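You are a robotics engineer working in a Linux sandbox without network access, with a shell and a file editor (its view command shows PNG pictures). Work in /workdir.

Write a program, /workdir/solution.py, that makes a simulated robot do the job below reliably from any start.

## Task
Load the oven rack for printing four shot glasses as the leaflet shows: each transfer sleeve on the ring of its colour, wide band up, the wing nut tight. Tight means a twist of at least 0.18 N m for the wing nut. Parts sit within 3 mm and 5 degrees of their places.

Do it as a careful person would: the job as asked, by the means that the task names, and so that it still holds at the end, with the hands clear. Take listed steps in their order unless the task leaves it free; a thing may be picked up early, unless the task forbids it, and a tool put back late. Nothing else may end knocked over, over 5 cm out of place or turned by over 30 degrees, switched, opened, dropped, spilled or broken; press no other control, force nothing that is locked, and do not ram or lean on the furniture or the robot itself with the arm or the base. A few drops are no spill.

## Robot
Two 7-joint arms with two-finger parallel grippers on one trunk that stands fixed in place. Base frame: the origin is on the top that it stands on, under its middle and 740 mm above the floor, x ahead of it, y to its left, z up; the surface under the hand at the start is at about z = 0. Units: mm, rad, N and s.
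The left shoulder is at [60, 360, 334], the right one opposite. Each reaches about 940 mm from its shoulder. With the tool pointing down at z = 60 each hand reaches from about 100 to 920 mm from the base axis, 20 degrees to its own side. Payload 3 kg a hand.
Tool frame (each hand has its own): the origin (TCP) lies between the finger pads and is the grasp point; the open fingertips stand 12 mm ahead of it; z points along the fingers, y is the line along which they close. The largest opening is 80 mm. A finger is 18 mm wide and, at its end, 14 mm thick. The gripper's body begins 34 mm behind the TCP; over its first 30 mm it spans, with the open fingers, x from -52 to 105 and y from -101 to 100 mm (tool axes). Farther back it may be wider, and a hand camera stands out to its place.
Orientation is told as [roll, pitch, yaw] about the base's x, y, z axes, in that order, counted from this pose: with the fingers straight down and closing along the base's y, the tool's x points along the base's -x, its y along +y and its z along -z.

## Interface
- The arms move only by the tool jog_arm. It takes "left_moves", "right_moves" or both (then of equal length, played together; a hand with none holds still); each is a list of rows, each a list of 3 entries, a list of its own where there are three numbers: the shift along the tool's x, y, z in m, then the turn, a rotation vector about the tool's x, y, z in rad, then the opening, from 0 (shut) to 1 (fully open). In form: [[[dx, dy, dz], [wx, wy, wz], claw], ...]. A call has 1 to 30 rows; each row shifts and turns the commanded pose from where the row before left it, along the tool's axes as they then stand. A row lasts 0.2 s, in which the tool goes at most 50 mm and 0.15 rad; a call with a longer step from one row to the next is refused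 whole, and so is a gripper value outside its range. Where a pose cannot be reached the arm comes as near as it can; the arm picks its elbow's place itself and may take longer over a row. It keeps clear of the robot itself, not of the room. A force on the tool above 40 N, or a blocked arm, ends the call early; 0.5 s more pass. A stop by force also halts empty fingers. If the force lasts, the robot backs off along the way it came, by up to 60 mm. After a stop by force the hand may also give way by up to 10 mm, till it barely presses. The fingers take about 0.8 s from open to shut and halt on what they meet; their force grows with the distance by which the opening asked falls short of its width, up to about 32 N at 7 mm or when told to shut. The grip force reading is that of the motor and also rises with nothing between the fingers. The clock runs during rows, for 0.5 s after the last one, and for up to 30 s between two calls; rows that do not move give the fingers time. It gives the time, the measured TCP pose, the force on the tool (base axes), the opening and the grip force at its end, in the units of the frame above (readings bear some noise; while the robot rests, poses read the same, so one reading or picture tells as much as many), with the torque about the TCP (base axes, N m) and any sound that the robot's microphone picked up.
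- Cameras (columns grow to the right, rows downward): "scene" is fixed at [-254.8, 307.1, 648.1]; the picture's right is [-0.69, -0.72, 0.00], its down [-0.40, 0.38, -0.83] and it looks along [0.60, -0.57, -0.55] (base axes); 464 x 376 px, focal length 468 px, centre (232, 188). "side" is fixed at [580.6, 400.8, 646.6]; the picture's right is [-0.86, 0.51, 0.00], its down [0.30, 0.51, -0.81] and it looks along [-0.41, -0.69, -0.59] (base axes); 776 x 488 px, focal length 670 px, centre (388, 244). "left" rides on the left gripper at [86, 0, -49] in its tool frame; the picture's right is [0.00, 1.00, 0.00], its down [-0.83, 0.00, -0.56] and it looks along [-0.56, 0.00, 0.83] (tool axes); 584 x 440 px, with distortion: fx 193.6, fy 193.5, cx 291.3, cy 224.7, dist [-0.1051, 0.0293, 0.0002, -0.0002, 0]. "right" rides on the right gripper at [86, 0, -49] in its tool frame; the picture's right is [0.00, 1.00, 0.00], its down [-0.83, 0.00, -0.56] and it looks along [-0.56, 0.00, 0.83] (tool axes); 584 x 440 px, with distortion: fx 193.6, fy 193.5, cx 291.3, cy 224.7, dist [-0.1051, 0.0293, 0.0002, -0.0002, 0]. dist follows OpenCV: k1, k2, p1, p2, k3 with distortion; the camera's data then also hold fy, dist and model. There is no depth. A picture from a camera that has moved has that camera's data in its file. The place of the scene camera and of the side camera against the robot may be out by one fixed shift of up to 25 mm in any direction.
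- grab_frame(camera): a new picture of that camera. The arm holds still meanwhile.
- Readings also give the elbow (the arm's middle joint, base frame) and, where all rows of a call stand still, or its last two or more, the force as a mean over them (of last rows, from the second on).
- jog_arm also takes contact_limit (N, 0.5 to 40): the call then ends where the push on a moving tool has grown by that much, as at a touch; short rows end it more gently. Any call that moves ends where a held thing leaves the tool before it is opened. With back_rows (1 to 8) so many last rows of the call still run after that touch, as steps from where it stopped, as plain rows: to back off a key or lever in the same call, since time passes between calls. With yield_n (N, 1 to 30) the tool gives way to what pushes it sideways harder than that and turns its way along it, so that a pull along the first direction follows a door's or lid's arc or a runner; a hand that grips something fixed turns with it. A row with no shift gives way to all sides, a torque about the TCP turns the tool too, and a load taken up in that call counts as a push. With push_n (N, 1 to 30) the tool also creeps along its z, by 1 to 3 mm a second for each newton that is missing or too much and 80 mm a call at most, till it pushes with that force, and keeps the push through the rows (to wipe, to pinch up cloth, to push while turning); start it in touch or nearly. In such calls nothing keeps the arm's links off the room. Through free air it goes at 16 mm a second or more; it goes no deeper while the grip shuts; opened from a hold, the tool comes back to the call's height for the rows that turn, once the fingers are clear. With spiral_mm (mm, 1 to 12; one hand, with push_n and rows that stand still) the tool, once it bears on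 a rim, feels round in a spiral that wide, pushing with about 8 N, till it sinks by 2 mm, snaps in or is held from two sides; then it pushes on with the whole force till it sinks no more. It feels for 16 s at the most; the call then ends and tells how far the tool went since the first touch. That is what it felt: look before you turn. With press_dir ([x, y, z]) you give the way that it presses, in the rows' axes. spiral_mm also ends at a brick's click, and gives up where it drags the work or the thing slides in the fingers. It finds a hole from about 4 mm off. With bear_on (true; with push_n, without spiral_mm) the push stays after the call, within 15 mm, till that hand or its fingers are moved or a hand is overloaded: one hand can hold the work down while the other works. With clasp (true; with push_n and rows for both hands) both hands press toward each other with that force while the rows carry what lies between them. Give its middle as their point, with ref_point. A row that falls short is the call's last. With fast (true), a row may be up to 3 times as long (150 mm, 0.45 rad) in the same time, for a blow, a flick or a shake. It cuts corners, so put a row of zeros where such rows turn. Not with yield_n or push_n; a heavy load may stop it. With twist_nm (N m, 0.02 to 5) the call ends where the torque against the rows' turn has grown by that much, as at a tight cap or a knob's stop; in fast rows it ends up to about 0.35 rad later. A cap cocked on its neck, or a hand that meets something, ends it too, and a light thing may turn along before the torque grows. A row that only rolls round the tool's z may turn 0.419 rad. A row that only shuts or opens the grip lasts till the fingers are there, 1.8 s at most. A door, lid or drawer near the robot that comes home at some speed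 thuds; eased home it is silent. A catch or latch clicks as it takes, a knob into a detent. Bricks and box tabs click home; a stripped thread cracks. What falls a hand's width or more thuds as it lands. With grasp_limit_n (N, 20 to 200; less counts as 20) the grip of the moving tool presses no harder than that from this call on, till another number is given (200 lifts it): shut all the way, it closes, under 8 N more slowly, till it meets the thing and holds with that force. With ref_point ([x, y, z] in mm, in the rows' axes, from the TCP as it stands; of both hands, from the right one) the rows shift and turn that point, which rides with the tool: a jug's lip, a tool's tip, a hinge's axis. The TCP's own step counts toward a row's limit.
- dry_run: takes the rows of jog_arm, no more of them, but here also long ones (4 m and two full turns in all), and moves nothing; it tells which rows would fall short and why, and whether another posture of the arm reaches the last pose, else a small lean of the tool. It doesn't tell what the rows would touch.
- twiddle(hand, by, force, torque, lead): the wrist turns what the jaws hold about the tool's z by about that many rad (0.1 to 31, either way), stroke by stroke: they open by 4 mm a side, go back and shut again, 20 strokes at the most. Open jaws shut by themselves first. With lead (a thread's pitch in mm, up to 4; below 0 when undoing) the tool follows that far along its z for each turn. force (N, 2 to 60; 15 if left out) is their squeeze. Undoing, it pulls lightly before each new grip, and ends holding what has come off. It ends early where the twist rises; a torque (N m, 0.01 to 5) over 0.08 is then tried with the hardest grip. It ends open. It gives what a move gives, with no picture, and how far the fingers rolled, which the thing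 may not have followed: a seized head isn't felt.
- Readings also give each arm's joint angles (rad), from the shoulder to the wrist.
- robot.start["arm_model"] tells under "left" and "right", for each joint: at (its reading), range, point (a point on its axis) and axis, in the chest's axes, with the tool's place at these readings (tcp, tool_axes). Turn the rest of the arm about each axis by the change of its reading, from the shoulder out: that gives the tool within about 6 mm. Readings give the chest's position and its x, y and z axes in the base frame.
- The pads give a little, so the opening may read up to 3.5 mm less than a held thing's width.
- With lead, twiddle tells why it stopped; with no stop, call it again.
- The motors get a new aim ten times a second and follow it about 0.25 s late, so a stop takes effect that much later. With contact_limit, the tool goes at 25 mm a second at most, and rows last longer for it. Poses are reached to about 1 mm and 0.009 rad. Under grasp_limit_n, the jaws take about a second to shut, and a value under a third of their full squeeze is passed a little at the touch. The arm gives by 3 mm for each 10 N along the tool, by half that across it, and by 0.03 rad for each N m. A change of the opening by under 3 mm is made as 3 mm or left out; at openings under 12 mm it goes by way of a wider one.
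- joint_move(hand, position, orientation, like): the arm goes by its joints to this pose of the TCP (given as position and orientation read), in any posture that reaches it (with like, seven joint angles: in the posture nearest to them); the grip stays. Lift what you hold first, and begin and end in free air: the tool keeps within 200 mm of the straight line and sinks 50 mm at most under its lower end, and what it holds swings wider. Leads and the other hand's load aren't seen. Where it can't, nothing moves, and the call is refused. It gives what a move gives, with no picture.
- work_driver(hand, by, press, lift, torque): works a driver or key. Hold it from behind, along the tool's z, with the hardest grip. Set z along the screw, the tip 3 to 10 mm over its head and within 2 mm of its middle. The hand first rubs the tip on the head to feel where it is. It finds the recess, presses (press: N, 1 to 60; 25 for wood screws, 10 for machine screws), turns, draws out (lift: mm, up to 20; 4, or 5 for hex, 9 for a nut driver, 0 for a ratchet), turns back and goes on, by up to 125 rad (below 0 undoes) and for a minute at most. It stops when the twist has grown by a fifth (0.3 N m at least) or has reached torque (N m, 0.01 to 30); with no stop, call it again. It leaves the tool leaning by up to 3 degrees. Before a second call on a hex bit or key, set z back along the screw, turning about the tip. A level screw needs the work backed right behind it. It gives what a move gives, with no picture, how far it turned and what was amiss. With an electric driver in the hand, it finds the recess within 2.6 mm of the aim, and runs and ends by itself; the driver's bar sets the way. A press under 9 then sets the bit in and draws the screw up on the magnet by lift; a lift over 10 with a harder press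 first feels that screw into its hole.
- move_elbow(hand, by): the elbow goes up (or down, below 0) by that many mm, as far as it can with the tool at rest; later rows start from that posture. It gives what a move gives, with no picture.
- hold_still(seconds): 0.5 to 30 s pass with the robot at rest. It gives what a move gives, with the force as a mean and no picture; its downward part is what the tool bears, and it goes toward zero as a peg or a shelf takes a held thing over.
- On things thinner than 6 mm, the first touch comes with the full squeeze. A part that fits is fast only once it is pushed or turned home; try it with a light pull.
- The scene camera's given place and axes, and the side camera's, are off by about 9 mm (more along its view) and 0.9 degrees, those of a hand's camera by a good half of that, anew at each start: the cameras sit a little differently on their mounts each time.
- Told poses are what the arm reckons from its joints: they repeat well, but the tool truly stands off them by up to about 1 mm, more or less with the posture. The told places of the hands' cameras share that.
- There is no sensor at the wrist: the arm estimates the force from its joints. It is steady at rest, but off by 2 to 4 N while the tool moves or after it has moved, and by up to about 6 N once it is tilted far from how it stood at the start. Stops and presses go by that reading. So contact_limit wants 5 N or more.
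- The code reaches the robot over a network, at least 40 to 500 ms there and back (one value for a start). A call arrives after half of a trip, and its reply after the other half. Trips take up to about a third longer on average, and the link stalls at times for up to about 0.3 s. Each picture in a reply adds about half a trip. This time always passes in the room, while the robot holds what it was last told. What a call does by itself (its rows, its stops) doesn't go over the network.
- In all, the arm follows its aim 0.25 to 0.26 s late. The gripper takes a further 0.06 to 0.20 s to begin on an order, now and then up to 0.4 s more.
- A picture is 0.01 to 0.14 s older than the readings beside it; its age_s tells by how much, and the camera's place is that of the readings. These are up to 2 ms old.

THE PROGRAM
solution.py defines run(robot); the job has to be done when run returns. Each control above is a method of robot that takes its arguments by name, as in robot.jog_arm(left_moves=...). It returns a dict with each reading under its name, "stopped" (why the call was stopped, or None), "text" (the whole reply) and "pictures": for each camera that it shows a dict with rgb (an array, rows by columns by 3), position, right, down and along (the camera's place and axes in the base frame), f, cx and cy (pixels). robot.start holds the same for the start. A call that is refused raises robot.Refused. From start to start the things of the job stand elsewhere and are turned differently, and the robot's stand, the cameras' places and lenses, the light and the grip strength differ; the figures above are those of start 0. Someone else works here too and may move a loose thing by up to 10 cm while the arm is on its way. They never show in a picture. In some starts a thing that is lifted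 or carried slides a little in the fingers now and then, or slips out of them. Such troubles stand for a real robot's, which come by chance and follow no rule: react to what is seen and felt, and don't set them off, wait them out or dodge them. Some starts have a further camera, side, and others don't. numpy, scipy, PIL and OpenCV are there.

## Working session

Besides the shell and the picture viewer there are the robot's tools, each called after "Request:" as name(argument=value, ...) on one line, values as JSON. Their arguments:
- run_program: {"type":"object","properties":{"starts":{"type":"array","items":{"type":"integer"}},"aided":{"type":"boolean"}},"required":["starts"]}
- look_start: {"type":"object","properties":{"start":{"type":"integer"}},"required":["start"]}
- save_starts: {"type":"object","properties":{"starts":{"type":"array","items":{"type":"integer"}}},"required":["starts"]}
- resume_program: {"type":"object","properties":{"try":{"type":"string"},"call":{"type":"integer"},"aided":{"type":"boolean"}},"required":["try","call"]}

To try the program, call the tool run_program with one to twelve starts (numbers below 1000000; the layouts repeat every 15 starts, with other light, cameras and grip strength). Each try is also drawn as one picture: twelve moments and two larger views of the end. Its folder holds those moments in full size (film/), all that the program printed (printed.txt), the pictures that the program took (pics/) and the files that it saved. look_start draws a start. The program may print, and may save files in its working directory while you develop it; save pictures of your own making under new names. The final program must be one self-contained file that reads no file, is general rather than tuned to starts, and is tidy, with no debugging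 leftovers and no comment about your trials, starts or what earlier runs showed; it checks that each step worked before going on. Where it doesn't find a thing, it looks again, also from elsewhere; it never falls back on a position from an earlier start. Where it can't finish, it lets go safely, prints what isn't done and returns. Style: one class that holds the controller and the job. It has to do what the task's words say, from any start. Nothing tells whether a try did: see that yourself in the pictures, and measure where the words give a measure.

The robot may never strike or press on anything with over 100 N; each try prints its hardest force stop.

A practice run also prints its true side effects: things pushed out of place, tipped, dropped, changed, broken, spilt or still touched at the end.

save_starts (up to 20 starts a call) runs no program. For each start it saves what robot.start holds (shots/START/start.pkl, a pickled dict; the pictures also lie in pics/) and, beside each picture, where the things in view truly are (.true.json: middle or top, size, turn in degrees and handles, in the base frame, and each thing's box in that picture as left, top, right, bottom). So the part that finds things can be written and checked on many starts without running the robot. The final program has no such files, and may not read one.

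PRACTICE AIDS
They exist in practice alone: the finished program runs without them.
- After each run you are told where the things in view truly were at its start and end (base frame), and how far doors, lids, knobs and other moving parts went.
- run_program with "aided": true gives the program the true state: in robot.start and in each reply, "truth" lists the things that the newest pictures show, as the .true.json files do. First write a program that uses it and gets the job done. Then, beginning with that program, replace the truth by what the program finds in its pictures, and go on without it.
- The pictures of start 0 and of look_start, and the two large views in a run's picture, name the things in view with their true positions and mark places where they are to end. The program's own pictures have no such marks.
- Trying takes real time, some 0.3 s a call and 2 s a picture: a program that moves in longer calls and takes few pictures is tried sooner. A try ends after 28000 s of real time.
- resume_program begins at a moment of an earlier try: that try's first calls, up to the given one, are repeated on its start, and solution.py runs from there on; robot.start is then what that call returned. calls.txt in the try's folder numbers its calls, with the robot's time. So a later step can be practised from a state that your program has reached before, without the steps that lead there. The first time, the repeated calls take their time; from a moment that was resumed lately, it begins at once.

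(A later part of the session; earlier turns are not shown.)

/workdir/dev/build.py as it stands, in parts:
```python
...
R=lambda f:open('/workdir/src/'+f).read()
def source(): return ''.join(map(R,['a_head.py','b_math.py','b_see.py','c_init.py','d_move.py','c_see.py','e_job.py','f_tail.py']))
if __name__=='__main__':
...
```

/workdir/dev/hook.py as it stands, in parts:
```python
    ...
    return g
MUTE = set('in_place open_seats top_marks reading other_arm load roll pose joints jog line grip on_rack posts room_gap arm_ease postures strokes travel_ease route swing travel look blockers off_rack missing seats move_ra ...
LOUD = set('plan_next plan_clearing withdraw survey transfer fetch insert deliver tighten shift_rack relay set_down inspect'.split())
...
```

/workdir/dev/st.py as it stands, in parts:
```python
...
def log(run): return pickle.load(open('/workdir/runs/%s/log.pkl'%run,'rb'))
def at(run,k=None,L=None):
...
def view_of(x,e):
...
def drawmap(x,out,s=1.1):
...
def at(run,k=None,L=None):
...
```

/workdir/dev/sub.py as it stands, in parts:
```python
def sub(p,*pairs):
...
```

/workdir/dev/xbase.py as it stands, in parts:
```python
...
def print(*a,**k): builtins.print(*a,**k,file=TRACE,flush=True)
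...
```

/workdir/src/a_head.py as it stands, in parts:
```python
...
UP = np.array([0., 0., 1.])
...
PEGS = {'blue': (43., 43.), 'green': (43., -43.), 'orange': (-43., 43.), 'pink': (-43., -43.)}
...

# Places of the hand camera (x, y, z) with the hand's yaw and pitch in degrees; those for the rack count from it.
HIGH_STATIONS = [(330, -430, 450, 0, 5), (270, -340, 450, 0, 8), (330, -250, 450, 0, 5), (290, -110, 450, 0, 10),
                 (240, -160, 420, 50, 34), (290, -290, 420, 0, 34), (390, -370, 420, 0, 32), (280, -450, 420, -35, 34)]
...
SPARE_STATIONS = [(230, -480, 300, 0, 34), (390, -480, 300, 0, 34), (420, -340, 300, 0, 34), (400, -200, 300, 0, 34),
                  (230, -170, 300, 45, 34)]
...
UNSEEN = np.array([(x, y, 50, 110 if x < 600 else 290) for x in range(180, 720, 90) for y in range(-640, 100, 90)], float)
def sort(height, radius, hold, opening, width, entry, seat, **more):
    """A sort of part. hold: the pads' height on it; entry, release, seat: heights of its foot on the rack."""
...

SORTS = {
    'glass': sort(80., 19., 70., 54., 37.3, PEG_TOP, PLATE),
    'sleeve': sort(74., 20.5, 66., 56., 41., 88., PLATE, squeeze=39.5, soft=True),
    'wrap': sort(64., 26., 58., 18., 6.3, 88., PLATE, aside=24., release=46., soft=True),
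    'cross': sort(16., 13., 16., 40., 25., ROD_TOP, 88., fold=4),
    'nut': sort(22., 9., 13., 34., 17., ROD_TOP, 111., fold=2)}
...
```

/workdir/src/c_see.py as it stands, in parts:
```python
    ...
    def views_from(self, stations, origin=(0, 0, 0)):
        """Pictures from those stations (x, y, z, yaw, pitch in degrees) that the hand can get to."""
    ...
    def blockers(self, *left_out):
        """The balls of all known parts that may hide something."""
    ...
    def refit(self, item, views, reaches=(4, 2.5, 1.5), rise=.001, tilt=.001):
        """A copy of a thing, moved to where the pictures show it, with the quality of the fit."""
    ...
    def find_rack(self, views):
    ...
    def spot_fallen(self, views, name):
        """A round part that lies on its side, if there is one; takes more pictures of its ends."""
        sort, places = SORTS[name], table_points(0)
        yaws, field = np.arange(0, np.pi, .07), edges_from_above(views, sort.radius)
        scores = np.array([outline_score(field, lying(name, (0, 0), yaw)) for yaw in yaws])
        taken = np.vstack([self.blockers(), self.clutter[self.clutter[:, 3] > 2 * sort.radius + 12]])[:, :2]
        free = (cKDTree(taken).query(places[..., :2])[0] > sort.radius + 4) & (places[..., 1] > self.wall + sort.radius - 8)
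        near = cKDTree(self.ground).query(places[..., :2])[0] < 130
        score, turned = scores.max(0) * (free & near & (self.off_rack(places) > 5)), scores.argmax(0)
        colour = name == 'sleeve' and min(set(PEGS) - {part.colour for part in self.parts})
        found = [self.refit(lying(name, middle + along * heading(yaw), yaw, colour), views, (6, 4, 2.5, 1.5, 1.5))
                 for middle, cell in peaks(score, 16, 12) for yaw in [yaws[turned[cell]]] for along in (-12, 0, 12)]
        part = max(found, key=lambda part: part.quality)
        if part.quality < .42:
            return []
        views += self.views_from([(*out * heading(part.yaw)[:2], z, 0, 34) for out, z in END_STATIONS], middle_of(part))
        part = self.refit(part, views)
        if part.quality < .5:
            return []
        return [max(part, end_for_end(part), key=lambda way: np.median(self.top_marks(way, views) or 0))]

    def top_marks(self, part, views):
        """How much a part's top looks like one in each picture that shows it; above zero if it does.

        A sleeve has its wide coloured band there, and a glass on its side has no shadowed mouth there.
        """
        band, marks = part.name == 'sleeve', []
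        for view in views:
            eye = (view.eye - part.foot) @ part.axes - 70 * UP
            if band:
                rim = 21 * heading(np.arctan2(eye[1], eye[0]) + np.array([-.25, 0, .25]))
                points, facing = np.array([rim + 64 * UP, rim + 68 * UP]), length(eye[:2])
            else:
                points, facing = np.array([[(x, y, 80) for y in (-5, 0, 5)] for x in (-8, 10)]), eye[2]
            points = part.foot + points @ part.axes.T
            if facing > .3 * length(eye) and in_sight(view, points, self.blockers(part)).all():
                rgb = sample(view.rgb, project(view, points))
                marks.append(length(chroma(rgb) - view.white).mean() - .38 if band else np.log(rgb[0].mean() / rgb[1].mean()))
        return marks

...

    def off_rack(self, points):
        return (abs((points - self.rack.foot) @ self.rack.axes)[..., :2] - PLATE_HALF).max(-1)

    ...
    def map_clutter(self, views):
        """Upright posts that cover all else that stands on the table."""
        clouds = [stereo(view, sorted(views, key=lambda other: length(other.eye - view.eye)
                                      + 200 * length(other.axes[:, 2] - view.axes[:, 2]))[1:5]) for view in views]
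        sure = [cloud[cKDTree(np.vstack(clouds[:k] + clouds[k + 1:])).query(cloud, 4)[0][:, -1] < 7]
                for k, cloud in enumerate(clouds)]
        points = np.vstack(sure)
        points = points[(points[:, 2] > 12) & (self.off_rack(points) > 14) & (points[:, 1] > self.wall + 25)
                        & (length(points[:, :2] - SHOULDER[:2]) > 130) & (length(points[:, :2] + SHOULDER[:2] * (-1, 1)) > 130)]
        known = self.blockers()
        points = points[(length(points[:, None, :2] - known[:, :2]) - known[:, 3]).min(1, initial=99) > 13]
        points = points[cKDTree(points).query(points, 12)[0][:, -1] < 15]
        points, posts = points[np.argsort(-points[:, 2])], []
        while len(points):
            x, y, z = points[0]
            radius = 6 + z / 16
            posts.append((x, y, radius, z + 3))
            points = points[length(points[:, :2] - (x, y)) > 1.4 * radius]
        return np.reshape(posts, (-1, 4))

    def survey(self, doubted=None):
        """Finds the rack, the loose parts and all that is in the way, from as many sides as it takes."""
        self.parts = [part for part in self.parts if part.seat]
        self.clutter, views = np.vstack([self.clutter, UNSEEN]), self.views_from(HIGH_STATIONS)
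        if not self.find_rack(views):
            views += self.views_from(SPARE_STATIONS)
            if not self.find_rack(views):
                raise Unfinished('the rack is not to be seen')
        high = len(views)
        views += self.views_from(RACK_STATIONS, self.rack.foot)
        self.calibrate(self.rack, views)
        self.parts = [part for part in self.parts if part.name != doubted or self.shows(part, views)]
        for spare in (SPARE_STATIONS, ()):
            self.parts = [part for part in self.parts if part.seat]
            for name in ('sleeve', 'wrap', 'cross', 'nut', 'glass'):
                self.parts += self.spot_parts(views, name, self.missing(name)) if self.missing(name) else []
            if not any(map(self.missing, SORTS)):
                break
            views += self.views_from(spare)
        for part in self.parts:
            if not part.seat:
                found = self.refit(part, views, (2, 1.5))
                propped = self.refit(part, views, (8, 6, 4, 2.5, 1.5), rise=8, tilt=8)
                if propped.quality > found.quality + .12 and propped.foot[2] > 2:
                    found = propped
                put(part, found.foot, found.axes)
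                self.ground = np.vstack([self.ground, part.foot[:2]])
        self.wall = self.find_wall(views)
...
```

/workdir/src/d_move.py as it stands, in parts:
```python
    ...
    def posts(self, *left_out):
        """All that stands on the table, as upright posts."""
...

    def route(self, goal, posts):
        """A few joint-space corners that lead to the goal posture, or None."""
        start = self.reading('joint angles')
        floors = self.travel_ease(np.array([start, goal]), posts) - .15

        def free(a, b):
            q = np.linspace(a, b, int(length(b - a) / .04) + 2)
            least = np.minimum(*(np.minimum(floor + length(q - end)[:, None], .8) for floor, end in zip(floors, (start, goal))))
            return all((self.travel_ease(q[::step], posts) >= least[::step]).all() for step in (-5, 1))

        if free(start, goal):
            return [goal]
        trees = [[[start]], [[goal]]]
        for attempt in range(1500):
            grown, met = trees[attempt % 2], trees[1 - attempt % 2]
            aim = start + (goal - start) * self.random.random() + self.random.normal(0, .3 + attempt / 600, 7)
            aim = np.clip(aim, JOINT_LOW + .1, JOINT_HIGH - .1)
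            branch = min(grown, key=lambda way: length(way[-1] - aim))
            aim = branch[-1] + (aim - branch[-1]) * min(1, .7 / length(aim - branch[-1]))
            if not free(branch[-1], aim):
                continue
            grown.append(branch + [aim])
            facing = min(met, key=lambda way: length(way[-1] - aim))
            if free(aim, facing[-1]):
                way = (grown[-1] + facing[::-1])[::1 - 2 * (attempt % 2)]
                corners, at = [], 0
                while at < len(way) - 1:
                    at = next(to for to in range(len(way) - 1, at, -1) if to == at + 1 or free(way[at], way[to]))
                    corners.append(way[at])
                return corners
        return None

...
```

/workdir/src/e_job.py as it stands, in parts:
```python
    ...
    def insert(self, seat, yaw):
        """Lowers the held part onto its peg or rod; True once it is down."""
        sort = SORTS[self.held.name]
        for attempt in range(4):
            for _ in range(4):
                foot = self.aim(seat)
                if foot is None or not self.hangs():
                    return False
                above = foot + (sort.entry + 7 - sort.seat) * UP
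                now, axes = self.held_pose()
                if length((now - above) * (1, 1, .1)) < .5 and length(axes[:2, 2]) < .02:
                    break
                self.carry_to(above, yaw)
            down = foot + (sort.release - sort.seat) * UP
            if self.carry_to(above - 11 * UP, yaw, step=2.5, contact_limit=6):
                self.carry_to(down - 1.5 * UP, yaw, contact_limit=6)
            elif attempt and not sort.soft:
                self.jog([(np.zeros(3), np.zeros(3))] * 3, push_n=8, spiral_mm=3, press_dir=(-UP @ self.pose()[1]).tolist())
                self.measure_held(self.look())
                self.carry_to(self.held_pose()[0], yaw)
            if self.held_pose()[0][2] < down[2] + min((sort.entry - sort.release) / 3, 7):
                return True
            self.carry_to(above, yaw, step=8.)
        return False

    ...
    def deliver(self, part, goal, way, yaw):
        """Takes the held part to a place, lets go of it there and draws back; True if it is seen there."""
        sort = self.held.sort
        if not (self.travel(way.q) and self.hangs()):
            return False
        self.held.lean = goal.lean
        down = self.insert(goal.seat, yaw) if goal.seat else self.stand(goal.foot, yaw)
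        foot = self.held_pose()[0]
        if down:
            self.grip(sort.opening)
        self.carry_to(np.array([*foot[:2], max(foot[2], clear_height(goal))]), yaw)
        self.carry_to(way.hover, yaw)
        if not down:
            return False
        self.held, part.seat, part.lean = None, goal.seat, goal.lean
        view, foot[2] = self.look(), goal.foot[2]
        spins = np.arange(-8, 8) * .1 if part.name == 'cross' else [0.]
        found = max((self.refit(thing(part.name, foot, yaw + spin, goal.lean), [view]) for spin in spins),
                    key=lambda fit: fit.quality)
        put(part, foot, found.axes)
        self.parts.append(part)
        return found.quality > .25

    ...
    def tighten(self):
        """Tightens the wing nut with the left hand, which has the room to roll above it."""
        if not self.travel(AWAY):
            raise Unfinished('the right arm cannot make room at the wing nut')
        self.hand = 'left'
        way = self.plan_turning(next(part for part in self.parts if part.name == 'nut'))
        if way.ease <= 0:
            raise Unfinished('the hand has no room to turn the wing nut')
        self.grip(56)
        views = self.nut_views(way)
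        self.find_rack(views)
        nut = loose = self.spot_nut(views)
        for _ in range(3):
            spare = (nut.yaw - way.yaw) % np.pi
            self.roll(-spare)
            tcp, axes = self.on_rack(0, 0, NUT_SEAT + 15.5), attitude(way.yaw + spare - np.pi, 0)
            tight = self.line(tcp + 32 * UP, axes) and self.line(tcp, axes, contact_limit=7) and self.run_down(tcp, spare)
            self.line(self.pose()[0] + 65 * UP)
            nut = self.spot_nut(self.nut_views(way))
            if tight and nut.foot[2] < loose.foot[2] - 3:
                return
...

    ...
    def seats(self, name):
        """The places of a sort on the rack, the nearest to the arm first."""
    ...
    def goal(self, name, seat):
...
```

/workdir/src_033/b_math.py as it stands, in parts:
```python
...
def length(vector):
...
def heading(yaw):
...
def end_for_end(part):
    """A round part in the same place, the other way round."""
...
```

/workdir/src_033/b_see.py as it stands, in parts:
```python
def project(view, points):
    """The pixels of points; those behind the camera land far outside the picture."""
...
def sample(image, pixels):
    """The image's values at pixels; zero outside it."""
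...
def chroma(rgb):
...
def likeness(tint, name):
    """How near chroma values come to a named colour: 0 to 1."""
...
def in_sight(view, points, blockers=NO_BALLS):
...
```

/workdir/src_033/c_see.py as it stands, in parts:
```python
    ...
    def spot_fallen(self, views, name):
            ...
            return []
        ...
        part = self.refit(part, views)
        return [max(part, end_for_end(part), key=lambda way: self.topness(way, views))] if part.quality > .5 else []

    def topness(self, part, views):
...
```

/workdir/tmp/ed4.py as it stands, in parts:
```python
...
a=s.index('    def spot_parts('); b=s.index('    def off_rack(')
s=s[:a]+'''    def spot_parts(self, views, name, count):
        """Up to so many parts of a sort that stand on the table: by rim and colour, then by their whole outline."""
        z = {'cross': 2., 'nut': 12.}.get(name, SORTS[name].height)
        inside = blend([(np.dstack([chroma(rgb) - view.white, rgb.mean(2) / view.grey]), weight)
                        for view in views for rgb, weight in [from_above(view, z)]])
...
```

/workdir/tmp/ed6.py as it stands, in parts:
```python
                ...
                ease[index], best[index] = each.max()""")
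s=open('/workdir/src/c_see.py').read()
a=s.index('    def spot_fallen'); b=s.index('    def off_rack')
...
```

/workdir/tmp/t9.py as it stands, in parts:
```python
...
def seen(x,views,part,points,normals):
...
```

```bash
cd /workdir; grep -n "^ *> \(survey\|transfer\|relay\|plan_clear\)\|< \(transfer\|fetch\|deliver\|insert\|inspect\|sight\|shift_rack\|sight_rack\)[^=]*= False\|TRUTH.*tilt [1-9][0-9]\|held thing left\|spot_fallen\|plan_next.*None" runs/034_start59/trace.txt | cut -c1-150 | head -30;  grep -B8 "< fetch  = False" runs/034_start59/trace.txt runs/034_start68/trace.txt | cut -c1-220
```

```text
4:> survey 
61:  > transfer <glass [ 446.67 -501.8    -0.  ] y0 q0.84> <glass [ 240.03 -352.5     8.  ] y3 @orange> {sort={height=80.00 radius=19.00 hold=70.00 op
118:  > transfer <glass [ 358.46 -535.32   -0.  ] y0 q0.89> <glass [ 245.14 -437.88    8.04] y3 @pink> {sort={height=80.00 radius=19.00 hold=70.00 ope
173:  > transfer <glass [ 281.04 -516.35   -0.  ] y-0 q0.93> <glass [ 324.81 -347.55    8.29] y3 @blue> {sort={height=80.00 radius=19.00 hold=70.00 op
233:   > relay <glass [ 161.83 -513.69    0.  ] y-0 q0.91> <glass [ 329.8  -433.6     8.44] y3 @green> 0
237:   > plan_clearing <glass [ 161.83 -513.69    0.  ] y-0 q0.91>
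244:  < plan_next  = None (7s)
247:   > relay <glass [ 161.83 -513.69    0.  ] y-0 q0.91> <glass [ 329.8  -433.6     8.44] y3 @green> 0
251:   > plan_clearing <glass [ 161.83 -513.69    0.  ] y-0 q0.91>
258:  < plan_next  = None (8s)
261:   > relay <glass [ 161.83 -513.69    0.  ] y-0 q0.91> <glass [ 329.8  -433.6     8.44] y3 @green> 0
265:   > plan_clearing <glass [ 161.83 -513.69    0.  ] y-0 q0.91>
272:  < plan_next  = None (6s)
274: > survey glass
316:  > transfer <glass [ 161.32 -513.69    0.  ] y-0 q0.92> <glass [ 329.92 -432.6     8.44] y3 @green> {sort={height=80.00 radius=19.00 hold=70.00 o
400:  > transfer <sleeve:pink [ 161.93 -582.16   -0.  ] y-0 q0.79> <sleeve [ 244.02 -437.56    9.64] y3 @pink> {sort={height=74.00 radius=20.50 hold=6
411:    < sight <sleeve:pink [ 163.09 -580.     -0.  ] y-0 q0.79> = False
415:   < fetch  = False (4s)
417:  < transfer  = False (4s)
419: > survey sleeve
460:  > transfer <sleeve:blue [ 246.9  -597.08    0.  ] y0 q0.86> <sleeve [ 324.95 -346.96    9.64] y3 @blue> {sort={height=74.00 radius=20.50 hold=66
512:  > transfer <sleeve:green [ 435.9 -628.6    0. ] y-0 q0.86> <sleeve [ 329.62 -433.03    9.47] y3 @green> {sort={height=74.00 radius=20.50 hold=66
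563:  > transfer <sleeve:orange [ 367.08 -616.26    0.  ] y-0 q0.85> <sleeve [ 239.1  -351.61    9.6 ] y3 @orange> {sort={height=74.00 radius=20.50 ho
626:  > transfer <sleeve:pink [  85.36 -576.69    0.  ] y0 q0.82> <sleeve [ 244.58 -437.3     9.64] y3 @pink> {sort={height=74.00 radius=20.50 hold=66
696:  > transfer <wrap [ 303.78 -153.23    0.  ] y-0 q0.78> <wrap [ 238.98 -351.5     9.69] y3 @orange> {sort={height=64.00 radius=26.00 hold=58.00 op
760:  > transfer <wrap [ 305.31 -244.88    0.  ] y-0 q0.85> <wrap [ 243.74 -437.99    9.54] y3 @pink> {sort={height=64.00 radius=26.00 hold=58.00 open
810:  > transfer <wrap [ 199.81 -147.69    0.  ] y-0 q0.88> <wrap [ 324.86 -346.61   10.27] y3 @blue> {sort={height=64.00 radius=26.00 hold=58.00 open
873:  > transfer <wrap [ 223.14 -244.6     0.  ] y-0 q0.90> <wrap [ 329.4  -432.72    9.72] y3 @green> {sort={height=64.00 radius=26.00 hold=58.00 ope
950:  > transfer <cross [ 420.4  -243.81    0.  ] y43 q1.00> <cross [ 284.45 -392.12   89.89] y48 @rod> {sort={height=16.00 radius=13.00 hold=16.00 op
1035:  > transfer <nut [ 420.37 -429.05    0.  ] y176 q0.74> <nut [ 284.53 -392.26  112.89] y3 @rod> {sort={height=22.00 radius=9.00 hold=13.00 openin
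runs/034_start59/trace.txt-      #170 jog_a r t268 [165.1, -579.1, 95.2] [0, 26, 0] F [1.7, 0.4, -0.4] Tz 0.11 w 57.0 0.0   
runs/034_start59/trace.txt-      #171 pic [57]
runs/034_start59/trace.txt-        TRUTH flower transfer sleeve [86.0, -575.0, 37.0] yaw -51.0 tilt 0 [0.0, 74.0]
runs/034_start59/trace.txt-     < refit <sleeve:pink [ 163.09 -580.     -0.  ] y-0 q0.79> [view] [6 4 2.50 1.50] = <sleeve:pink [ 163.34 -581.27   -0.  ] y-0 q0.09>
runs/034_start59/trace.txt-    < sight <sleeve:pink [ 163.09 -580.     -0.  ] y-0 q0.79> = False
runs/034_start59/trace.txt-      #172 jog_a r t269 [165.1, -579.2, 95.5] [0, 26, 0] F [1.9, 0.1, -0.2] Tz 0.09 w 57.0 0.0   
runs/034_start59/trace.txt-      #173 jog_a r t270 [165.4, -580.2, 95.6] [0, 26, 0] F [0.4, 0.6, -1.2] Tz 0.07 w 57.0 0.1   
runs/034_start59/trace.txt-      #174 jog_a r t271 [204.3, -580.8, 175.7] [0, 26, 0] F [2.1, 0.4, -0.1] Tz -0.02 w 57.0 0.0   
runs/034_start59/trace.txt:   < fetch  = False (4s)
--
runs/034_start68/trace.txt-      #196 jog_a r t250 [331.3, -627.9, 95.0] [0, 42, 60] F [0.5, 1.2, 0.9] Tz -0.1 w 56.0 0.1   
runs/034_start68/trace.txt-      #197 pic [58]
runs/034_start68/trace.txt-        TRUTH wave transfer sleeve [405.0, -632.0, 37.0] yaw -50.0 tilt 0 [0.0, 74.0]
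runs/034_start68/trace.txt-     < refit <sleeve:blue [ 330.03 -630.28   -0.  ] y0 q0.97> [view] [6 4 2.50 1.50] = <sleeve:blue [ 329.97 -630.92   -0.  ] y0 q0.03>
runs/034_start68/trace.txt-    < sight <sleeve:blue [ 330.03 -630.28   -0.  ] y0 q0.97> = False
runs/034_start68/trace.txt-      #198 jog_a r t250 [331.3, -627.8, 95.2] [0, 42, 60] F [0.5, 1.2, 0.9] Tz -0.09 w 56.0 0.2   
runs/034_start68/trace.txt-      #199 jog_a r t251 [331.4, -627.8, 95.3] [0, 42, 60] F [0.5, 1.2, 0.9] Tz -0.07 w 56.0 0.0   
runs/034_start68/trace.txt-      #200 jog_a r t253 [350.7, -593.1, 174.9] [-1, 42, 59] F [0.7, 0.5, -0.1] Tz -0.27 w 56.0 0.0   
runs/034_start68/trace.txt:   < fetch  = False (4s)
```

```bash
cd /workdir; sed -n '228,245p;312,317p' runs/034_start59/trace.txt | cut -c1-210; cat > tmp/t36.py <<'EOF'
exec(open('/workdir/dev/st.py').read())
L=log('034_start59')
ks=[k for k,e in enumerate(L) if 'survey' in e['stack']]; print(ks)
k=next(k for k in ks if k>15)
x=at('034_start59',k-1,L); print(x.wall, len(x.clutter)); drawmap(x,'/workdir/tmp/a.png',.8)
k2=next(j for j in range(k,len(L)) if 'survey' not in L[j]['stack'])
x=at('034_start59',k2,L); print(x.wall, len(x.clutter)); drawmap(x,'/workdir/tmp/b.png',.8)
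cv2.imwrite('/workdir/tmp/o.png',np.hstack([cv2.imread('/workdir/tmp/a.png'),cv2.imread('/workdir/tmp/b.png')]))
EOF
python tmp/t36.py
```

```text
   < deliver  = True (11s)
  < transfer  = True (21s)
 < load_next glass = True (21s)
  > plan_next glass
   < plan_transfer <glass [ 161.83 -513.69    0.  ] y-0 q0.91> <glass [ 329.8  -433.6     8.44] y3 @green> = None
   > relay <glass [ 161.83 -513.69    0.  ] y-0 q0.91> <glass [ 329.8  -433.6     8.44] y3 @green> 0
    < free_spots <glass [ 161.83 -513.69    0.  ] y-0 q0.91> = [12]
    < access <glass [ 161.83 -513.69    0.  ] y-0 q0.91> [12] arr(528, 4) = 0.00
   < relay  = None
   > plan_clearing <glass [ 161.83 -513.69    0.  ] y-0 q0.91>
    < access <glass [ 161.83 -513.69    0.  ] y-0 q0.91> [12] arr(528, 4) = 0.00
    < access <glass [ 161.83 -513.69    0.  ] y-0 q0.91> [12] arr(524, 4) = 0.00
    < access <glass [ 161.83 -513.69    0.  ] y-0 q0.91> [12] arr(520, 4) = 0.00
    < access <glass [ 161.83 -513.69    0.  ] y-0 q0.91> [12] arr(516, 4) = 0.00
    < access <glass [ 161.83 -513.69    0.  ] y-0 q0.91> [12] arr(513, 4) = 0.00
   < plan_clearing  = None (5s)
  < plan_next  = None (7s)
  > plan_next glass
 < survey  = None (65s)
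  > plan_next glass
   < plan_transfer <glass [ 161.32 -513.69    0.  ] y-0 q0.92> <glass [ 329.92 -432.6     8.44] y3 @green> = {sort={height=80.00 radius=19.00 hold=70.00 opening=54.00 width=37.30 entry=38.00 seat=8.00 aside=0.0
  < plan_next  = [<glass [ 161.32 -513.69    0.  ] y-0 q0.92> <glass [ 329.92 -432.6     8.44] y3 @green> {sort={height=80.00 radius=19.00 hold=70.00 opening=54.00 width=37.30 entry=38.00 seat=8.00 aside=0.00 s
  > transfer <glass [ 161.32 -513.69    0.  ] y-0 q0.92> <glass [ 329.92 -432.6     8.44] y3 @green> {sort={height=80.00 radius=19.00 hold=70.00 opening=54.00 width=37.30 entry=38.00 seat=8.00 aside=0.00 squeez
   > fetch <glass [ 161.32 -513.69    0.  ] y-0 q0.92> {sort={height=80.00 radius=19.00 hold=70.00 opening=54.00 width=37.30 entry=38.00 seat=8.00 aside=0.00 squeeze=0.00 release=8.00 fold=48 soft=False} pitch=
[0, 1, 2, 3, 4, 5, 6, 7, 8, 33, 34, 35, 36, 37, 38, 39, 40, 41, 42, 43, 58, 59, 60, 61, 62, 63, 64, 65, 66, 67, 68]
-682.0 431
-691.0 432
```

View /workdir/tmp/o.png

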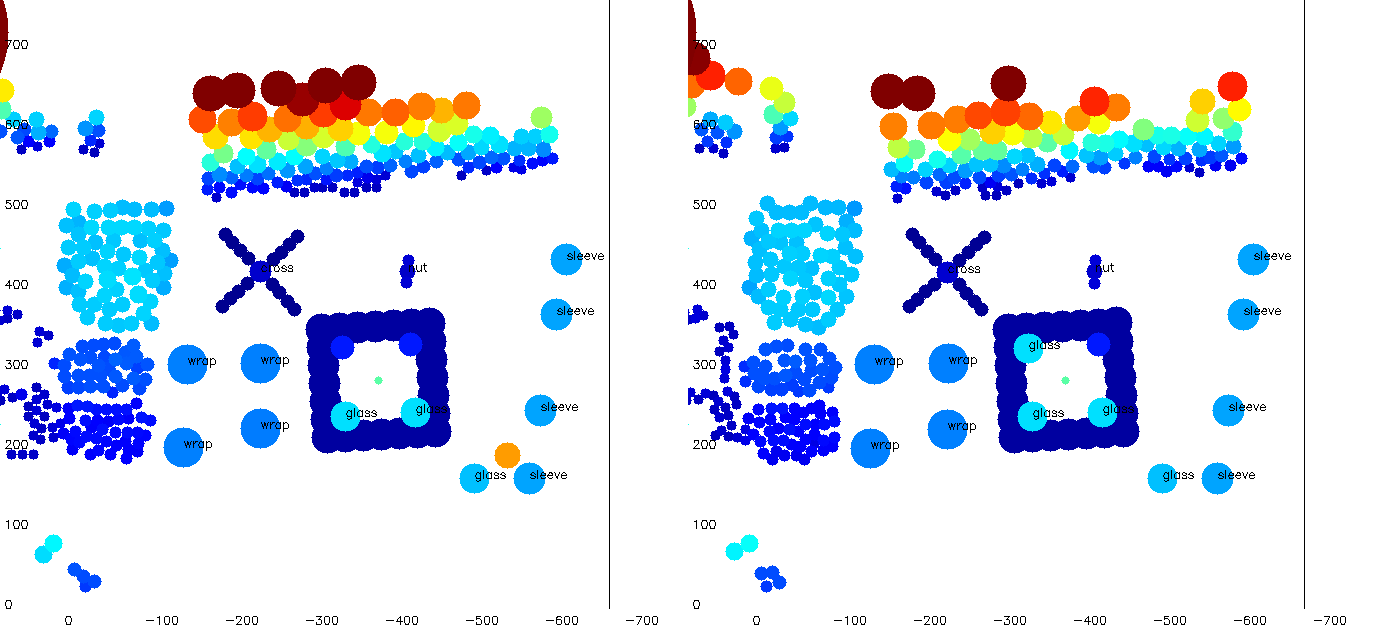

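```bash
cd /workdir; cat > tmp/t37.py <<'EOF'
exec(open('/workdir/dev/st.py').read())
for run in sys.argv[1:]:
    L=log(run); seen=set()
    for e in L:
        c=e['state']['clutter']
        if 'survey' in e['stack'] or len(c) in seen: continue
        seen.add(len(c))
        d=cKDTree(c[:,:2]).query(c[:,:2],2)[0][:,1]
        m=(c[:,0]<490)&(c[:,1]<-140)
        print(run,len(c),[tuple(np.r_[p,dd].round().astype(int).tolist()) for p,dd in zip(c[m],d[m])][:8])
EOF
python tmp/t37.py $(ls runs | grep '^03[234]') | cut -c1-260
```

```text
032_start39 438 []
032_start40 420 []
032_start40 412 []
032_start41 493 []
032_start42 418 []
032_start43 385 []
032_start43 410 []
032_start44 434 []
032_start44 419 []
032_start45 402 [(345, -372, 7, 18, 207)]
032_start45 371 []
032_start47 380 []
032_start47 400 []
033_start41 485 []
033_start41 500 []
033_start48 394 [(127, -528, 11, 86, 16), (143, -523, 11, 86, 16), (135, -496, 11, 84, 19), (154, -511, 11, 81, 17), (119, -506, 11, 80, 19)]
033_start48 336 []
033_start49 388 []
033_start49 390 []
033_start50 403 []
033_start50 408 []
033_start51 463 []
033_start52 326 []
033_start52 336 []
033_start53 444 []
033_start53 438 []
033_start56 448 []
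033_start56 467 []
034_start57 475 []
034_start58 420 []
034_start59 431 [(190, -555, 17, 185, 355)]
034_start59 432 []
034_start59 415 [(220, -292, 7, 24, 187)]
034_start60 334 []
034_start61 456 []
034_start62 380 []
034_start63 387 []
034_start64 475 []
034_start65 352 []
034_start65 395 []
034_start66 489 []
034_start67 375 []
034_start67 383 []
034_start67 380 []
034_start67 388 [(475, -341, 28, 347, 68)]
034_start68 385 []
034_start68 406 []
```

```bash
cd /workdir; cat > tmp/t38.py <<'EOF'
exec(open('/workdir/dev/st.py').read())
def dark(x,part,views):
    marks=[]
    for view in views:
        eye = (view.eye - part.foot) @ part.axes - 56 * UP
        rim = 26 * heading(np.arctan2(eye[1], eye[0]) + np.array([-.25, 0, .25]))
        points = part.foot + np.array([rim + 46 * UP, rim + 56 * UP]) @ part.axes.T
        if length(eye[:2]) > .3 * length(eye) and in_sight(view, points, x.blockers(part)).all():
            marks.append(sample(view.rgb, project(view, points)).mean()/view.grey)
    return np.round(np.median(marks),2) if marks else None
for run in sys.argv[1:]:
    L=log(run); k=0; groups=[]
    while k<len(L):
        if 'inspect' in L[k]['stack']:
            k0=k
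            while 'inspect' in L[k]['stack']: k+=1
            groups.append((k0,k))
        k+=1
    out=run
    for (k0,k1) in groups:
        x=at(run,k0,L); vs=[view_of(x,e) for e in L[k0:k1]]
        names={p.name for p in x.parts if p.seat}; last=[n for n in SORTS if n in names][-1]; nxt=list(SORTS)[list(SORTS).index(last)+1]
        Q=lambda ps:[round(float(x.refit(p,vs,rise=3).quality),2) for p in ps]
        mine=[p for p in x.parts if p.name==last]; absent=[x.goal(nxt,s) for s in x.seats(nxt)]
        if last=='sleeve': out+=' | sleeve %.2f'%min(max(x.top_marks(p,vs),default=9) for p in mine)
        else: out+=' | %s %.2f'%(last,min(Q(mine)))
        if last=='wrap': out+=' dark %s'%[float(dark(x,p,vs) or 0) for p in mine]
        if nxt in('wrap','cross'): out+=' no-%s %.2f'%(nxt,max(Q(absent)))
        if nxt=='wrap': out+=' %s'%[float(dark(x,p,vs) or 0) for p in absent]
    print(out,flush=True)
EOF
python tmp/t38.py $(ls runs | grep '^034')
```

```text
034_start57 | glass 0.69 | sleeve 0.17 no-wrap 0.40 [0.5400000214576721, 0.6299999952316284, 0.5299999713897705, 0.6800000071525574] | wrap 0.43 dark [0.17000000178813934, 0.2199999988079071, 0.23000000417232513, 0.3100000023841858] no-cross 0.22 | cross 0.79
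034_start58 | glass 0.61 | sleeve 0.11 no-wrap 0.36 [0.6499999761581421, 0.5, 0.7799999713897705, 0.44999998807907104] | wrap 0.44 dark [0.25, 0.20000000298023224, 0.36000001430511475, 0.20999999344348907] no-cross 0.20 | cross 0.69
034_start59 | glass 0.68 | sleeve 0.24 no-wrap 0.37 [0.5199999809265137, 0.6100000143051147, 0.6200000047683716, 0.6800000071525574] | wrap 0.39 dark [0.18000000715255737, 0.23999999463558197, 0.23000000417232513, 0.3199999928474426] no-cross 0.20 | cross 0.73
034_start60 | glass 0.60 | sleeve 0.10 no-wrap 0.38 [0.5699999928474426, 0.4099999964237213, 0.6700000166893005, 0.4300000071525574] | wrap 0.41 dark [0.23999999463558197, 0.1899999976158142, 0.3400000035762787, 0.18000000715255737] no-cross 0.20 | cross 0.73
034_start61 | glass 0.66 | sleeve 0.15 no-wrap 0.37 [0.6499999761581421, 0.7599999904632568, 0.6499999761581421, 0.8100000023841858] | wrap 0.46 dark [0.2199999988079071, 0.23999999463558197, 0.27000001072883606, 0.4300000071525574] no-cross 0.18 | cross 0.66
034_start62 | glass 0.68 | sleeve 0.03 no-wrap 0.42 [0.550000011920929, 0.49000000953674316, 0.6499999761581421, 0.5099999904632568] | wrap 0.56 dark [0.20999999344348907, 0.1599999964237213, 0.28999999165534973, 0.20000000298023224] no-cross 0.23 | cross 0.80
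034_start63 | glass 0.51 | sleeve 0.25 no-wrap 0.34 [0.6600000262260437, 0.6800000071525574, 0.6000000238418579, 1.0800000429153442] | wrap 0.44 dark [0.23000000417232513, 0.3100000023841858, 0.25999999046325684, 0.46000000834465027] no-cross 0.18 | cross 0.70
034_start64 | glass 0.67 | sleeve 0.11 no-wrap 0.39 [0.6499999761581421, 0.9300000071525574, 0.6499999761581421, 0.9800000190734863] | wrap 0.43 dark [0.2199999988079071, 0.33000001311302185, 0.2800000011920929, 0.44999998807907104] no-cross 0.19 | cross 0.80
034_start65 | glass 0.52 | sleeve 0.16 no-wrap 0.33 [0.6600000262260437, 0.800000011920929, 0.6499999761581421, 0.8199999928474426] | wrap 0.34 dark [0.25, 0.30000001192092896, 0.27000001072883606, 0.4399999976158142] no-cross 0.17 | cross 0.70
034_start66 | glass 0.65 | sleeve 0.08 no-wrap 0.39 [0.5899999737739563, 0.7400000095367432, 0.49000000953674316, 0.6899999976158142] | wrap 0.41 dark [0.20999999344348907, 0.2800000011920929, 0.23000000417232513, 0.4099999964237213] no-cross 0.19 | cross 0.73
034_start67 | glass 0.68 | sleeve 0.21 no-wrap 0.38 [0.6000000238418579, 0.5299999713897705, 0.699999988079071, 0.5899999737739563] | wrap 0.36 dark [0.2800000011920929, 0.1899999976158142, 0.27000001072883606, 0.20000000298023224] no-cross 0.19 | cross 0.75
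034_start68 | glass 0.62 | sleeve 0.20 no-wrap 0.40 [0.47999998927116394, 0.6700000166893005, 0.5099999904632568, 0.8299999833106995] | wrap 0.41 dark [0.1899999976158142, 0.23999999463558197, 0.1899999976158142, 0.3499999940395355] no-cross 0.19 | cross 0.72
```

```bash
cd /workdir; cat > tmp/t39.py <<'EOF'
exec(open('/workdir/dev/st.py').read())
def feat(x,part,views,R,zs):
    a=[];b=[];c=[]
    for view in views:
        eye = (view.eye - part.foot) @ part.axes - 60 * UP
        rim = R * heading(np.arctan2(eye[1], eye[0]) + np.array([-.5,-.25, 0, .25,.5]))
        points = part.foot + np.array([rim + z * UP for z in zs]) @ part.axes.T
        ok=in_sight(view, points, x.blockers(part))
        if length(eye[:2]) > .3 * length(eye) and ok.mean()>.6:
            rgb=sample(view.rgb, project(view, points))[ok]
            a.append(rgb.max(-1).mean()/view.grey); b.append(length(chroma(rgb)-view.white).mean()); c.append(likeness(chroma(rgb)-view.white,part.seat).mean())
    return [np.median(a),np.median(b),np.median(c),np.max(c),len(a)] if a else [np.nan]*5
res={}
for run in sys.argv[1:]:
    L=log(run); k=0; groups=[]
    while k<len(L):
        if 'inspect' in L[k]['stack']:
            k0=k
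            while 'inspect' in L[k]['stack']: k+=1
            groups.append((k0,k))
        k+=1
    for (k0,k1) in groups:
        x=at(run,k0,L); vs=[view_of(x,e) for e in L[k0:k1]]
        names={p.name for p in x.parts if p.seat}; last=[n for n in SORTS if n in names][-1]; nxt=list(SORTS)[list(SORTS).index(last)+1]
        mine=[p for p in x.parts if p.name==last]; absent=[x.goal(nxt,s) for s in x.seats(nxt)]
        for tag,ps in (('have '+last,mine),('no '+nxt,absent)):
            if 'wrap' in tag:
                for zs in ((46,56),(30,40,50,58),(56,61)): res.setdefault((tag[-4:],zs,tag),[]).extend(feat(x,p,vs,26,zs) for p in ps)
            if 'sleeve' in tag:
                for zs in ((64,68),(62,66,70),(66,)): res.setdefault((tag[-4:],zs,tag),[]).extend(feat(x,p,vs,21,zs) for p in ps)
for k in sorted(res): r=np.array(res[k]); print(k[1:],'min',np.nanmin(r,0),'med',np.nanmedian(r,0),'max',np.nanmax(r,0),np.isnan(r[:,0]).sum())
EOF
python tmp/t39.py $(ls runs | grep '^034')
```

```text
((62, 66, 70), 'have sleeve') min [0.47 0.32 0.55 0.66 1.  ] med [0.79 0.58 0.85 0.93 3.  ] max [1.06 0.84 0.98 1.   4.  ] 0
((62, 66, 70), 'no sleeve') min [0.69 0.02 0.   0.   1.  ] med [1.05 0.07 0.   0.02 3.  ] max [1.37 0.19 0.11 0.15 4.  ] 0
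((64, 68), 'have sleeve') min [0.47 0.33 0.56 0.74 1.  ] med [0.78 0.62 0.92 0.97 3.  ] max [1.06 0.9  0.99 1.   4.  ] 0
((64, 68), 'no sleeve') min [0.69 0.02 0.   0.   1.  ] med [1.05 0.06 0.   0.01 3.  ] max [1.37 0.18 0.1  0.14 4.  ] 0
((66,), 'have sleeve') min [0.46 0.33 0.57 0.85 1.  ] med [0.78 0.65 0.94 0.98 3.  ] max [1.07 0.93 1.   1.   4.  ] 0
((66,), 'no sleeve') min [0.69 0.02 0.   0.   1.  ] med [1.05 0.06 0.   0.01 3.  ] max [1.37 0.18 0.09 0.14 4.  ] 0
((30, 40, 50, 58), 'have wrap') min [0.16 0.03 0.   0.   1.  ] med [0.26 0.06 0.   0.   3.  ] max [0.44 0.11 0.01 0.07 4.  ] 0
((30, 40, 50, 58), 'no wrap') min [0.42 0.1  0.04 0.06 1.  ] med [0.72 0.24 0.26 0.38 3.  ] max [0.98 0.4  0.54 0.76 4.  ] 0
((46, 56), 'have wrap') min [0.17 0.03 0.   0.   1.  ] med [0.27 0.06 0.   0.   3.  ] max [0.47 0.11 0.01 0.02 4.  ] 0
((46, 56), 'no wrap') min [0.46 0.07 0.   0.01 1.  ] med [0.75 0.16 0.1  0.2  3.  ] max [1.02 0.37 0.44 0.66 4.  ] 0
((56, 61), 'have wrap') min [0.19 0.03 0.   0.   1.  ] med [0.3  0.06 0.   0.   3.  ] max [0.49 0.13 0.   0.   4.  ] 0
((56, 61), 'no wrap') min [0.5  0.05 0.   0.   1.  ] med [0.78 0.15 0.07 0.14 3.  ] max [1.08 0.3  0.27 0.7  4.  ] 0
```

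```bash
cd /workdir; cat > tmp/p3.py <<'EOF'
import sys; sys.path.insert(0,'/workdir/dev')
from sub import sub
s=open('/workdir/src/c_see.py').read()
a=s.index("    def top_marks("); b=s.index("    def off_rack(")
s=s[:a]+'''    def walls(self, part, views, heights):
        """The chroma and the brightness of a round part's wall at some heights, for each picture that shows it there."""
        for view in views:
            eye = (view.eye - part.foot) @ part.axes - heights[-1] * UP
            rim = (SORTS[part.name].radius + .5) * heading(np.arctan2(eye[1], eye[0]) + np.linspace(-.4, .4, 5))
            points = part.foot + (rim + np.outer(heights, UP)[:, None]) @ part.axes.T
            seen = in_sight(view, points, self.blockers(part))
            if length(eye[:2]) > .3 * length(eye) and seen.mean() > .6:
                rgb = sample(view.rgb, project(view, points))[seen]
                yield chroma(rgb) - view.white, rgb.max(-1).mean() / view.grey

    def topness(self, part, views):
        """How much a lying part's top looks like one: a sleeve has its wide band there, a glass no shadowed mouth."""
        if part.name == 'sleeve':
            return np.median([length(tint).mean() - .5 for tint, _ in self.walls(part, views, BAND)] or 0)
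        points, marks = part.foot + np.array([[(x, y, 80) for y in (-5, 0, 5)] for x in (-8, 10)]) @ part.axes.T, []
        for view in views:
            ray = view.eye - points[0, 1]
            if ray @ part.axes[:, 2] > .3 * length(ray) and in_sight(view, points, self.blockers()).all():
                upper, lower = sample(view.rgb, project(view, points))
                marks.append(np.log(upper.mean() / lower.mean()))
        return np.median(marks or 0)

    def shows(self, part, views):
        """Whether the pictures bear out a part on its seat: a sleeve by its wide band, a wrap by its dark, plain wall."""
        if part.name == 'sleeve':
            return np.median([likeness(tint, part.seat).mean() for tint, _ in self.walls(part, views, BAND)] or 1) > .3
        if part.name == 'wrap':
            return np.median([light + 2 * length(tint).mean() for tint, light in self.walls(part, views, MOTIF)] or 0) < .78
        return self.refit(part, views, rise=3).quality > .35

'''+s[b:]
open('/workdir/src/c_see.py','w').write(s)
sub('c_see.py',
"""        if part.quality < .5:
            return []
        return [max(part, end_for_end(part), key=lambda way: np.median(self.top_marks(way, views) or 0))]
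""","""        return [max(part, end_for_end(part), key=lambda way: self.topness(way, views))] if part.quality > .5 else []
""",
"""        points, posts = points[np.argsort(-points[:, 2])], []
        while len(points):
            x, y, z = points[0]
            radius = 6 + z / 16
            posts.append((x, y, radius, z + 3))
            points = points[length(points[:, :2] - (x, y)) > 1.4 * radius]
""","""        uncovered, posts = points[np.argsort(-points[:, 2])], []
        while len(uncovered):
            x, y, z = uncovered[0]
            radius = 6 + z / 16
            if np.ptp(points[length(points[:, :2] - (x, y)) < 3 * radius], axis=0).max() > z / 4:
                posts.append((x, y, radius, z + 3))
            uncovered = uncovered[length(uncovered[:, :2] - (x, y)) > 1.4 * radius]
""",
'"""Upright posts that cover all else that stands on the table."""','"""Upright posts that cover all else that stands on the table; specks in the air are left out."""',
"""        self.clutter, views = np.vstack([self.clutter, UNSEEN]), self.views_from(HIGH_STATIONS)
        if not self.find_rack(views):
            views += self.views_from(SPARE_STATIONS)
""","""        self.clutter, offset = np.vstack([self.clutter, UNSEEN]), self.random.uniform(-20, 20, 3) * bool(self.rack)
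        views = self.views_from(HIGH_STATIONS, offset)
        if not self.find_rack(views):
            views += self.views_from(SPARE_STATIONS, offset)
""",
"            views += self.views_from(spare)\n","            views += self.views_from(spare, offset)\n",
'"""Finds the rack, the loose parts and all that is in the way, from as many sides as it takes."""',
'"""Finds the rack, the loose parts and all that is in the way, each time from somewhat different places.\n\n        doubted: a sort whose seated parts have to be seen again.\n        """')
sub('a_head.py', "# Places of the hand camera","# Heights on a sleeve: its wide band, and its picture, which the wrap covers.\nBAND, MOTIF = (64., 68.), (30., 40., 50., 58.)\n\n# Places of the hand camera")
sub('d_move.py',
'''    def route(self, goal, posts):
        """A few joint-space corners that lead to the goal posture, or None."""''',
'''    def route(self, goal, posts, detour):
        """A few joint-space corners that lead to the goal posture, or None. detour: not the straight way."""''',
"        if free(start, goal):","        if not detour and free(start, goal):",
"""                corners, at = [], 0
                while at < len(way) - 1:
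                    at = next(to for to in range(len(way) - 1, at, -1) if to == at + 1 or free(way[at], way[to]))
""","""                corners, at = [], 0
                while at < len(way) - 1:
                    last = len(way) - 1 - (at == 0)
                    at = next(to for to in range(last, at, -1) if to == at + 1 or free(way[at], way[to]))
""",
"""        for _ in range(3):
            for corner in self.route(goal, self.posts()) or ():""","""        for attempt in range(4):
            for corner in self.route(goal, self.posts(), detour=attempt > 0) or ():""")
sub('e_job.py', "np.arange(-8, 8) * .1 if","np.arange(-12, 12) * np.pi / 48 if")
EOF
python tmp/p3.py; sed -i 's/open_seats top_marks /open_seats topness walls /' dev/hook.py; python dev/build.py
cat > tmp/t40.py <<'EOF'
exec(open('/workdir/dev/st.py').read())
res={}
for run in sys.argv[1:]:
    L=log(run); k=0; groups=[]
    while k<len(L):
        for tag in ('inspect','survey'):
          if k<len(L) and tag in L[k]['stack'] and k>14:
            k0=k
            while k<len(L) and tag in L[k]['stack']: k+=1
            groups.append((k0,k,tag))
        k+=1
    for (k0,k1,tag) in groups:
        if k1>=len(L): continue
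        x=at(run,k1 if tag=='survey' else k0,L); vs=[view_of(x,e) for e in L[k0:k1]]
        for seat in PEGS:
            have={p.name:p for p in x.parts if p.seat==seat}
            if 'glass' in have and 'wrap' not in have:
                p=have.get('sleeve') or x.goal('sleeve',seat)
                res.setdefault((tag,'sleeve','sleeve' in have),[]).append(np.median([likeness(t,seat).mean() for t,_ in x.walls(p,vs,BAND)] or np.nan))
            if 'sleeve' in have:
                p=have.get('wrap') or x.goal('wrap',seat)
                res.setdefault((tag,'wrap','wrap' in have),[]).append(np.median([l+2*length(t).mean() for t,l in x.walls(p,vs,MOTIF)] or np.nan))
for k in sorted(res): r=np.sort(res[k]); n=np.isnan(r).sum(); r=r[~np.isnan(r)]; print(k,len(r),n,r[:4],r[-4:])
EOF
python tmp/t40.py $(ls runs | grep '^03[234]')
```

```text
1570 lines
('inspect', 'sleeve', False) 48 0 [0. 0. 0. 0.] [0.03 0.03 0.06 0.06]
('inspect', 'sleeve', True) 48 0 [0.37 0.6  0.62 0.68] [0.99 0.99 0.99 0.99]
('inspect', 'wrap', False) 48 0 [0.74 0.75 0.81 0.84] [1.38 1.38 1.45 1.53]
('inspect', 'wrap', True) 96 0 [0.22 0.23 0.23 0.23] [0.58 0.62 0.63 0.63]
('survey', 'sleeve', False) 35 0 [0. 0. 0. 0.] [0. 0. 0. 0.]
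('survey', 'sleeve', True) 16 0 [0.77 0.88 0.89 0.91] [0.98 0.98 0.98 0.99]
('survey', 'wrap', False) 16 0 [0.56 0.66 0.79 0.85] [1.29 1.57 1.59 1.72]
('survey', 'wrap', True) 21 0 [0.31 0.33 0.33 0.33] [0.56 0.58 0.58 0.59]
```

```bash
cd /workdir; sed -i 's/BAND)\] or 1) > .3$/BAND)] or 1) > .25/; s/MOTIF)\] or 0) < .78/MOTIF)] or 0) < .75/' src/c_see.py; grep -n "or 1) >\|or 0) <" src/c_see.py | cut -c100-; python dev/build.py
```

```text
views, BAND)] or 1) > .25
t, views, MOTIF)] or 0) < .75
1570 lines
```

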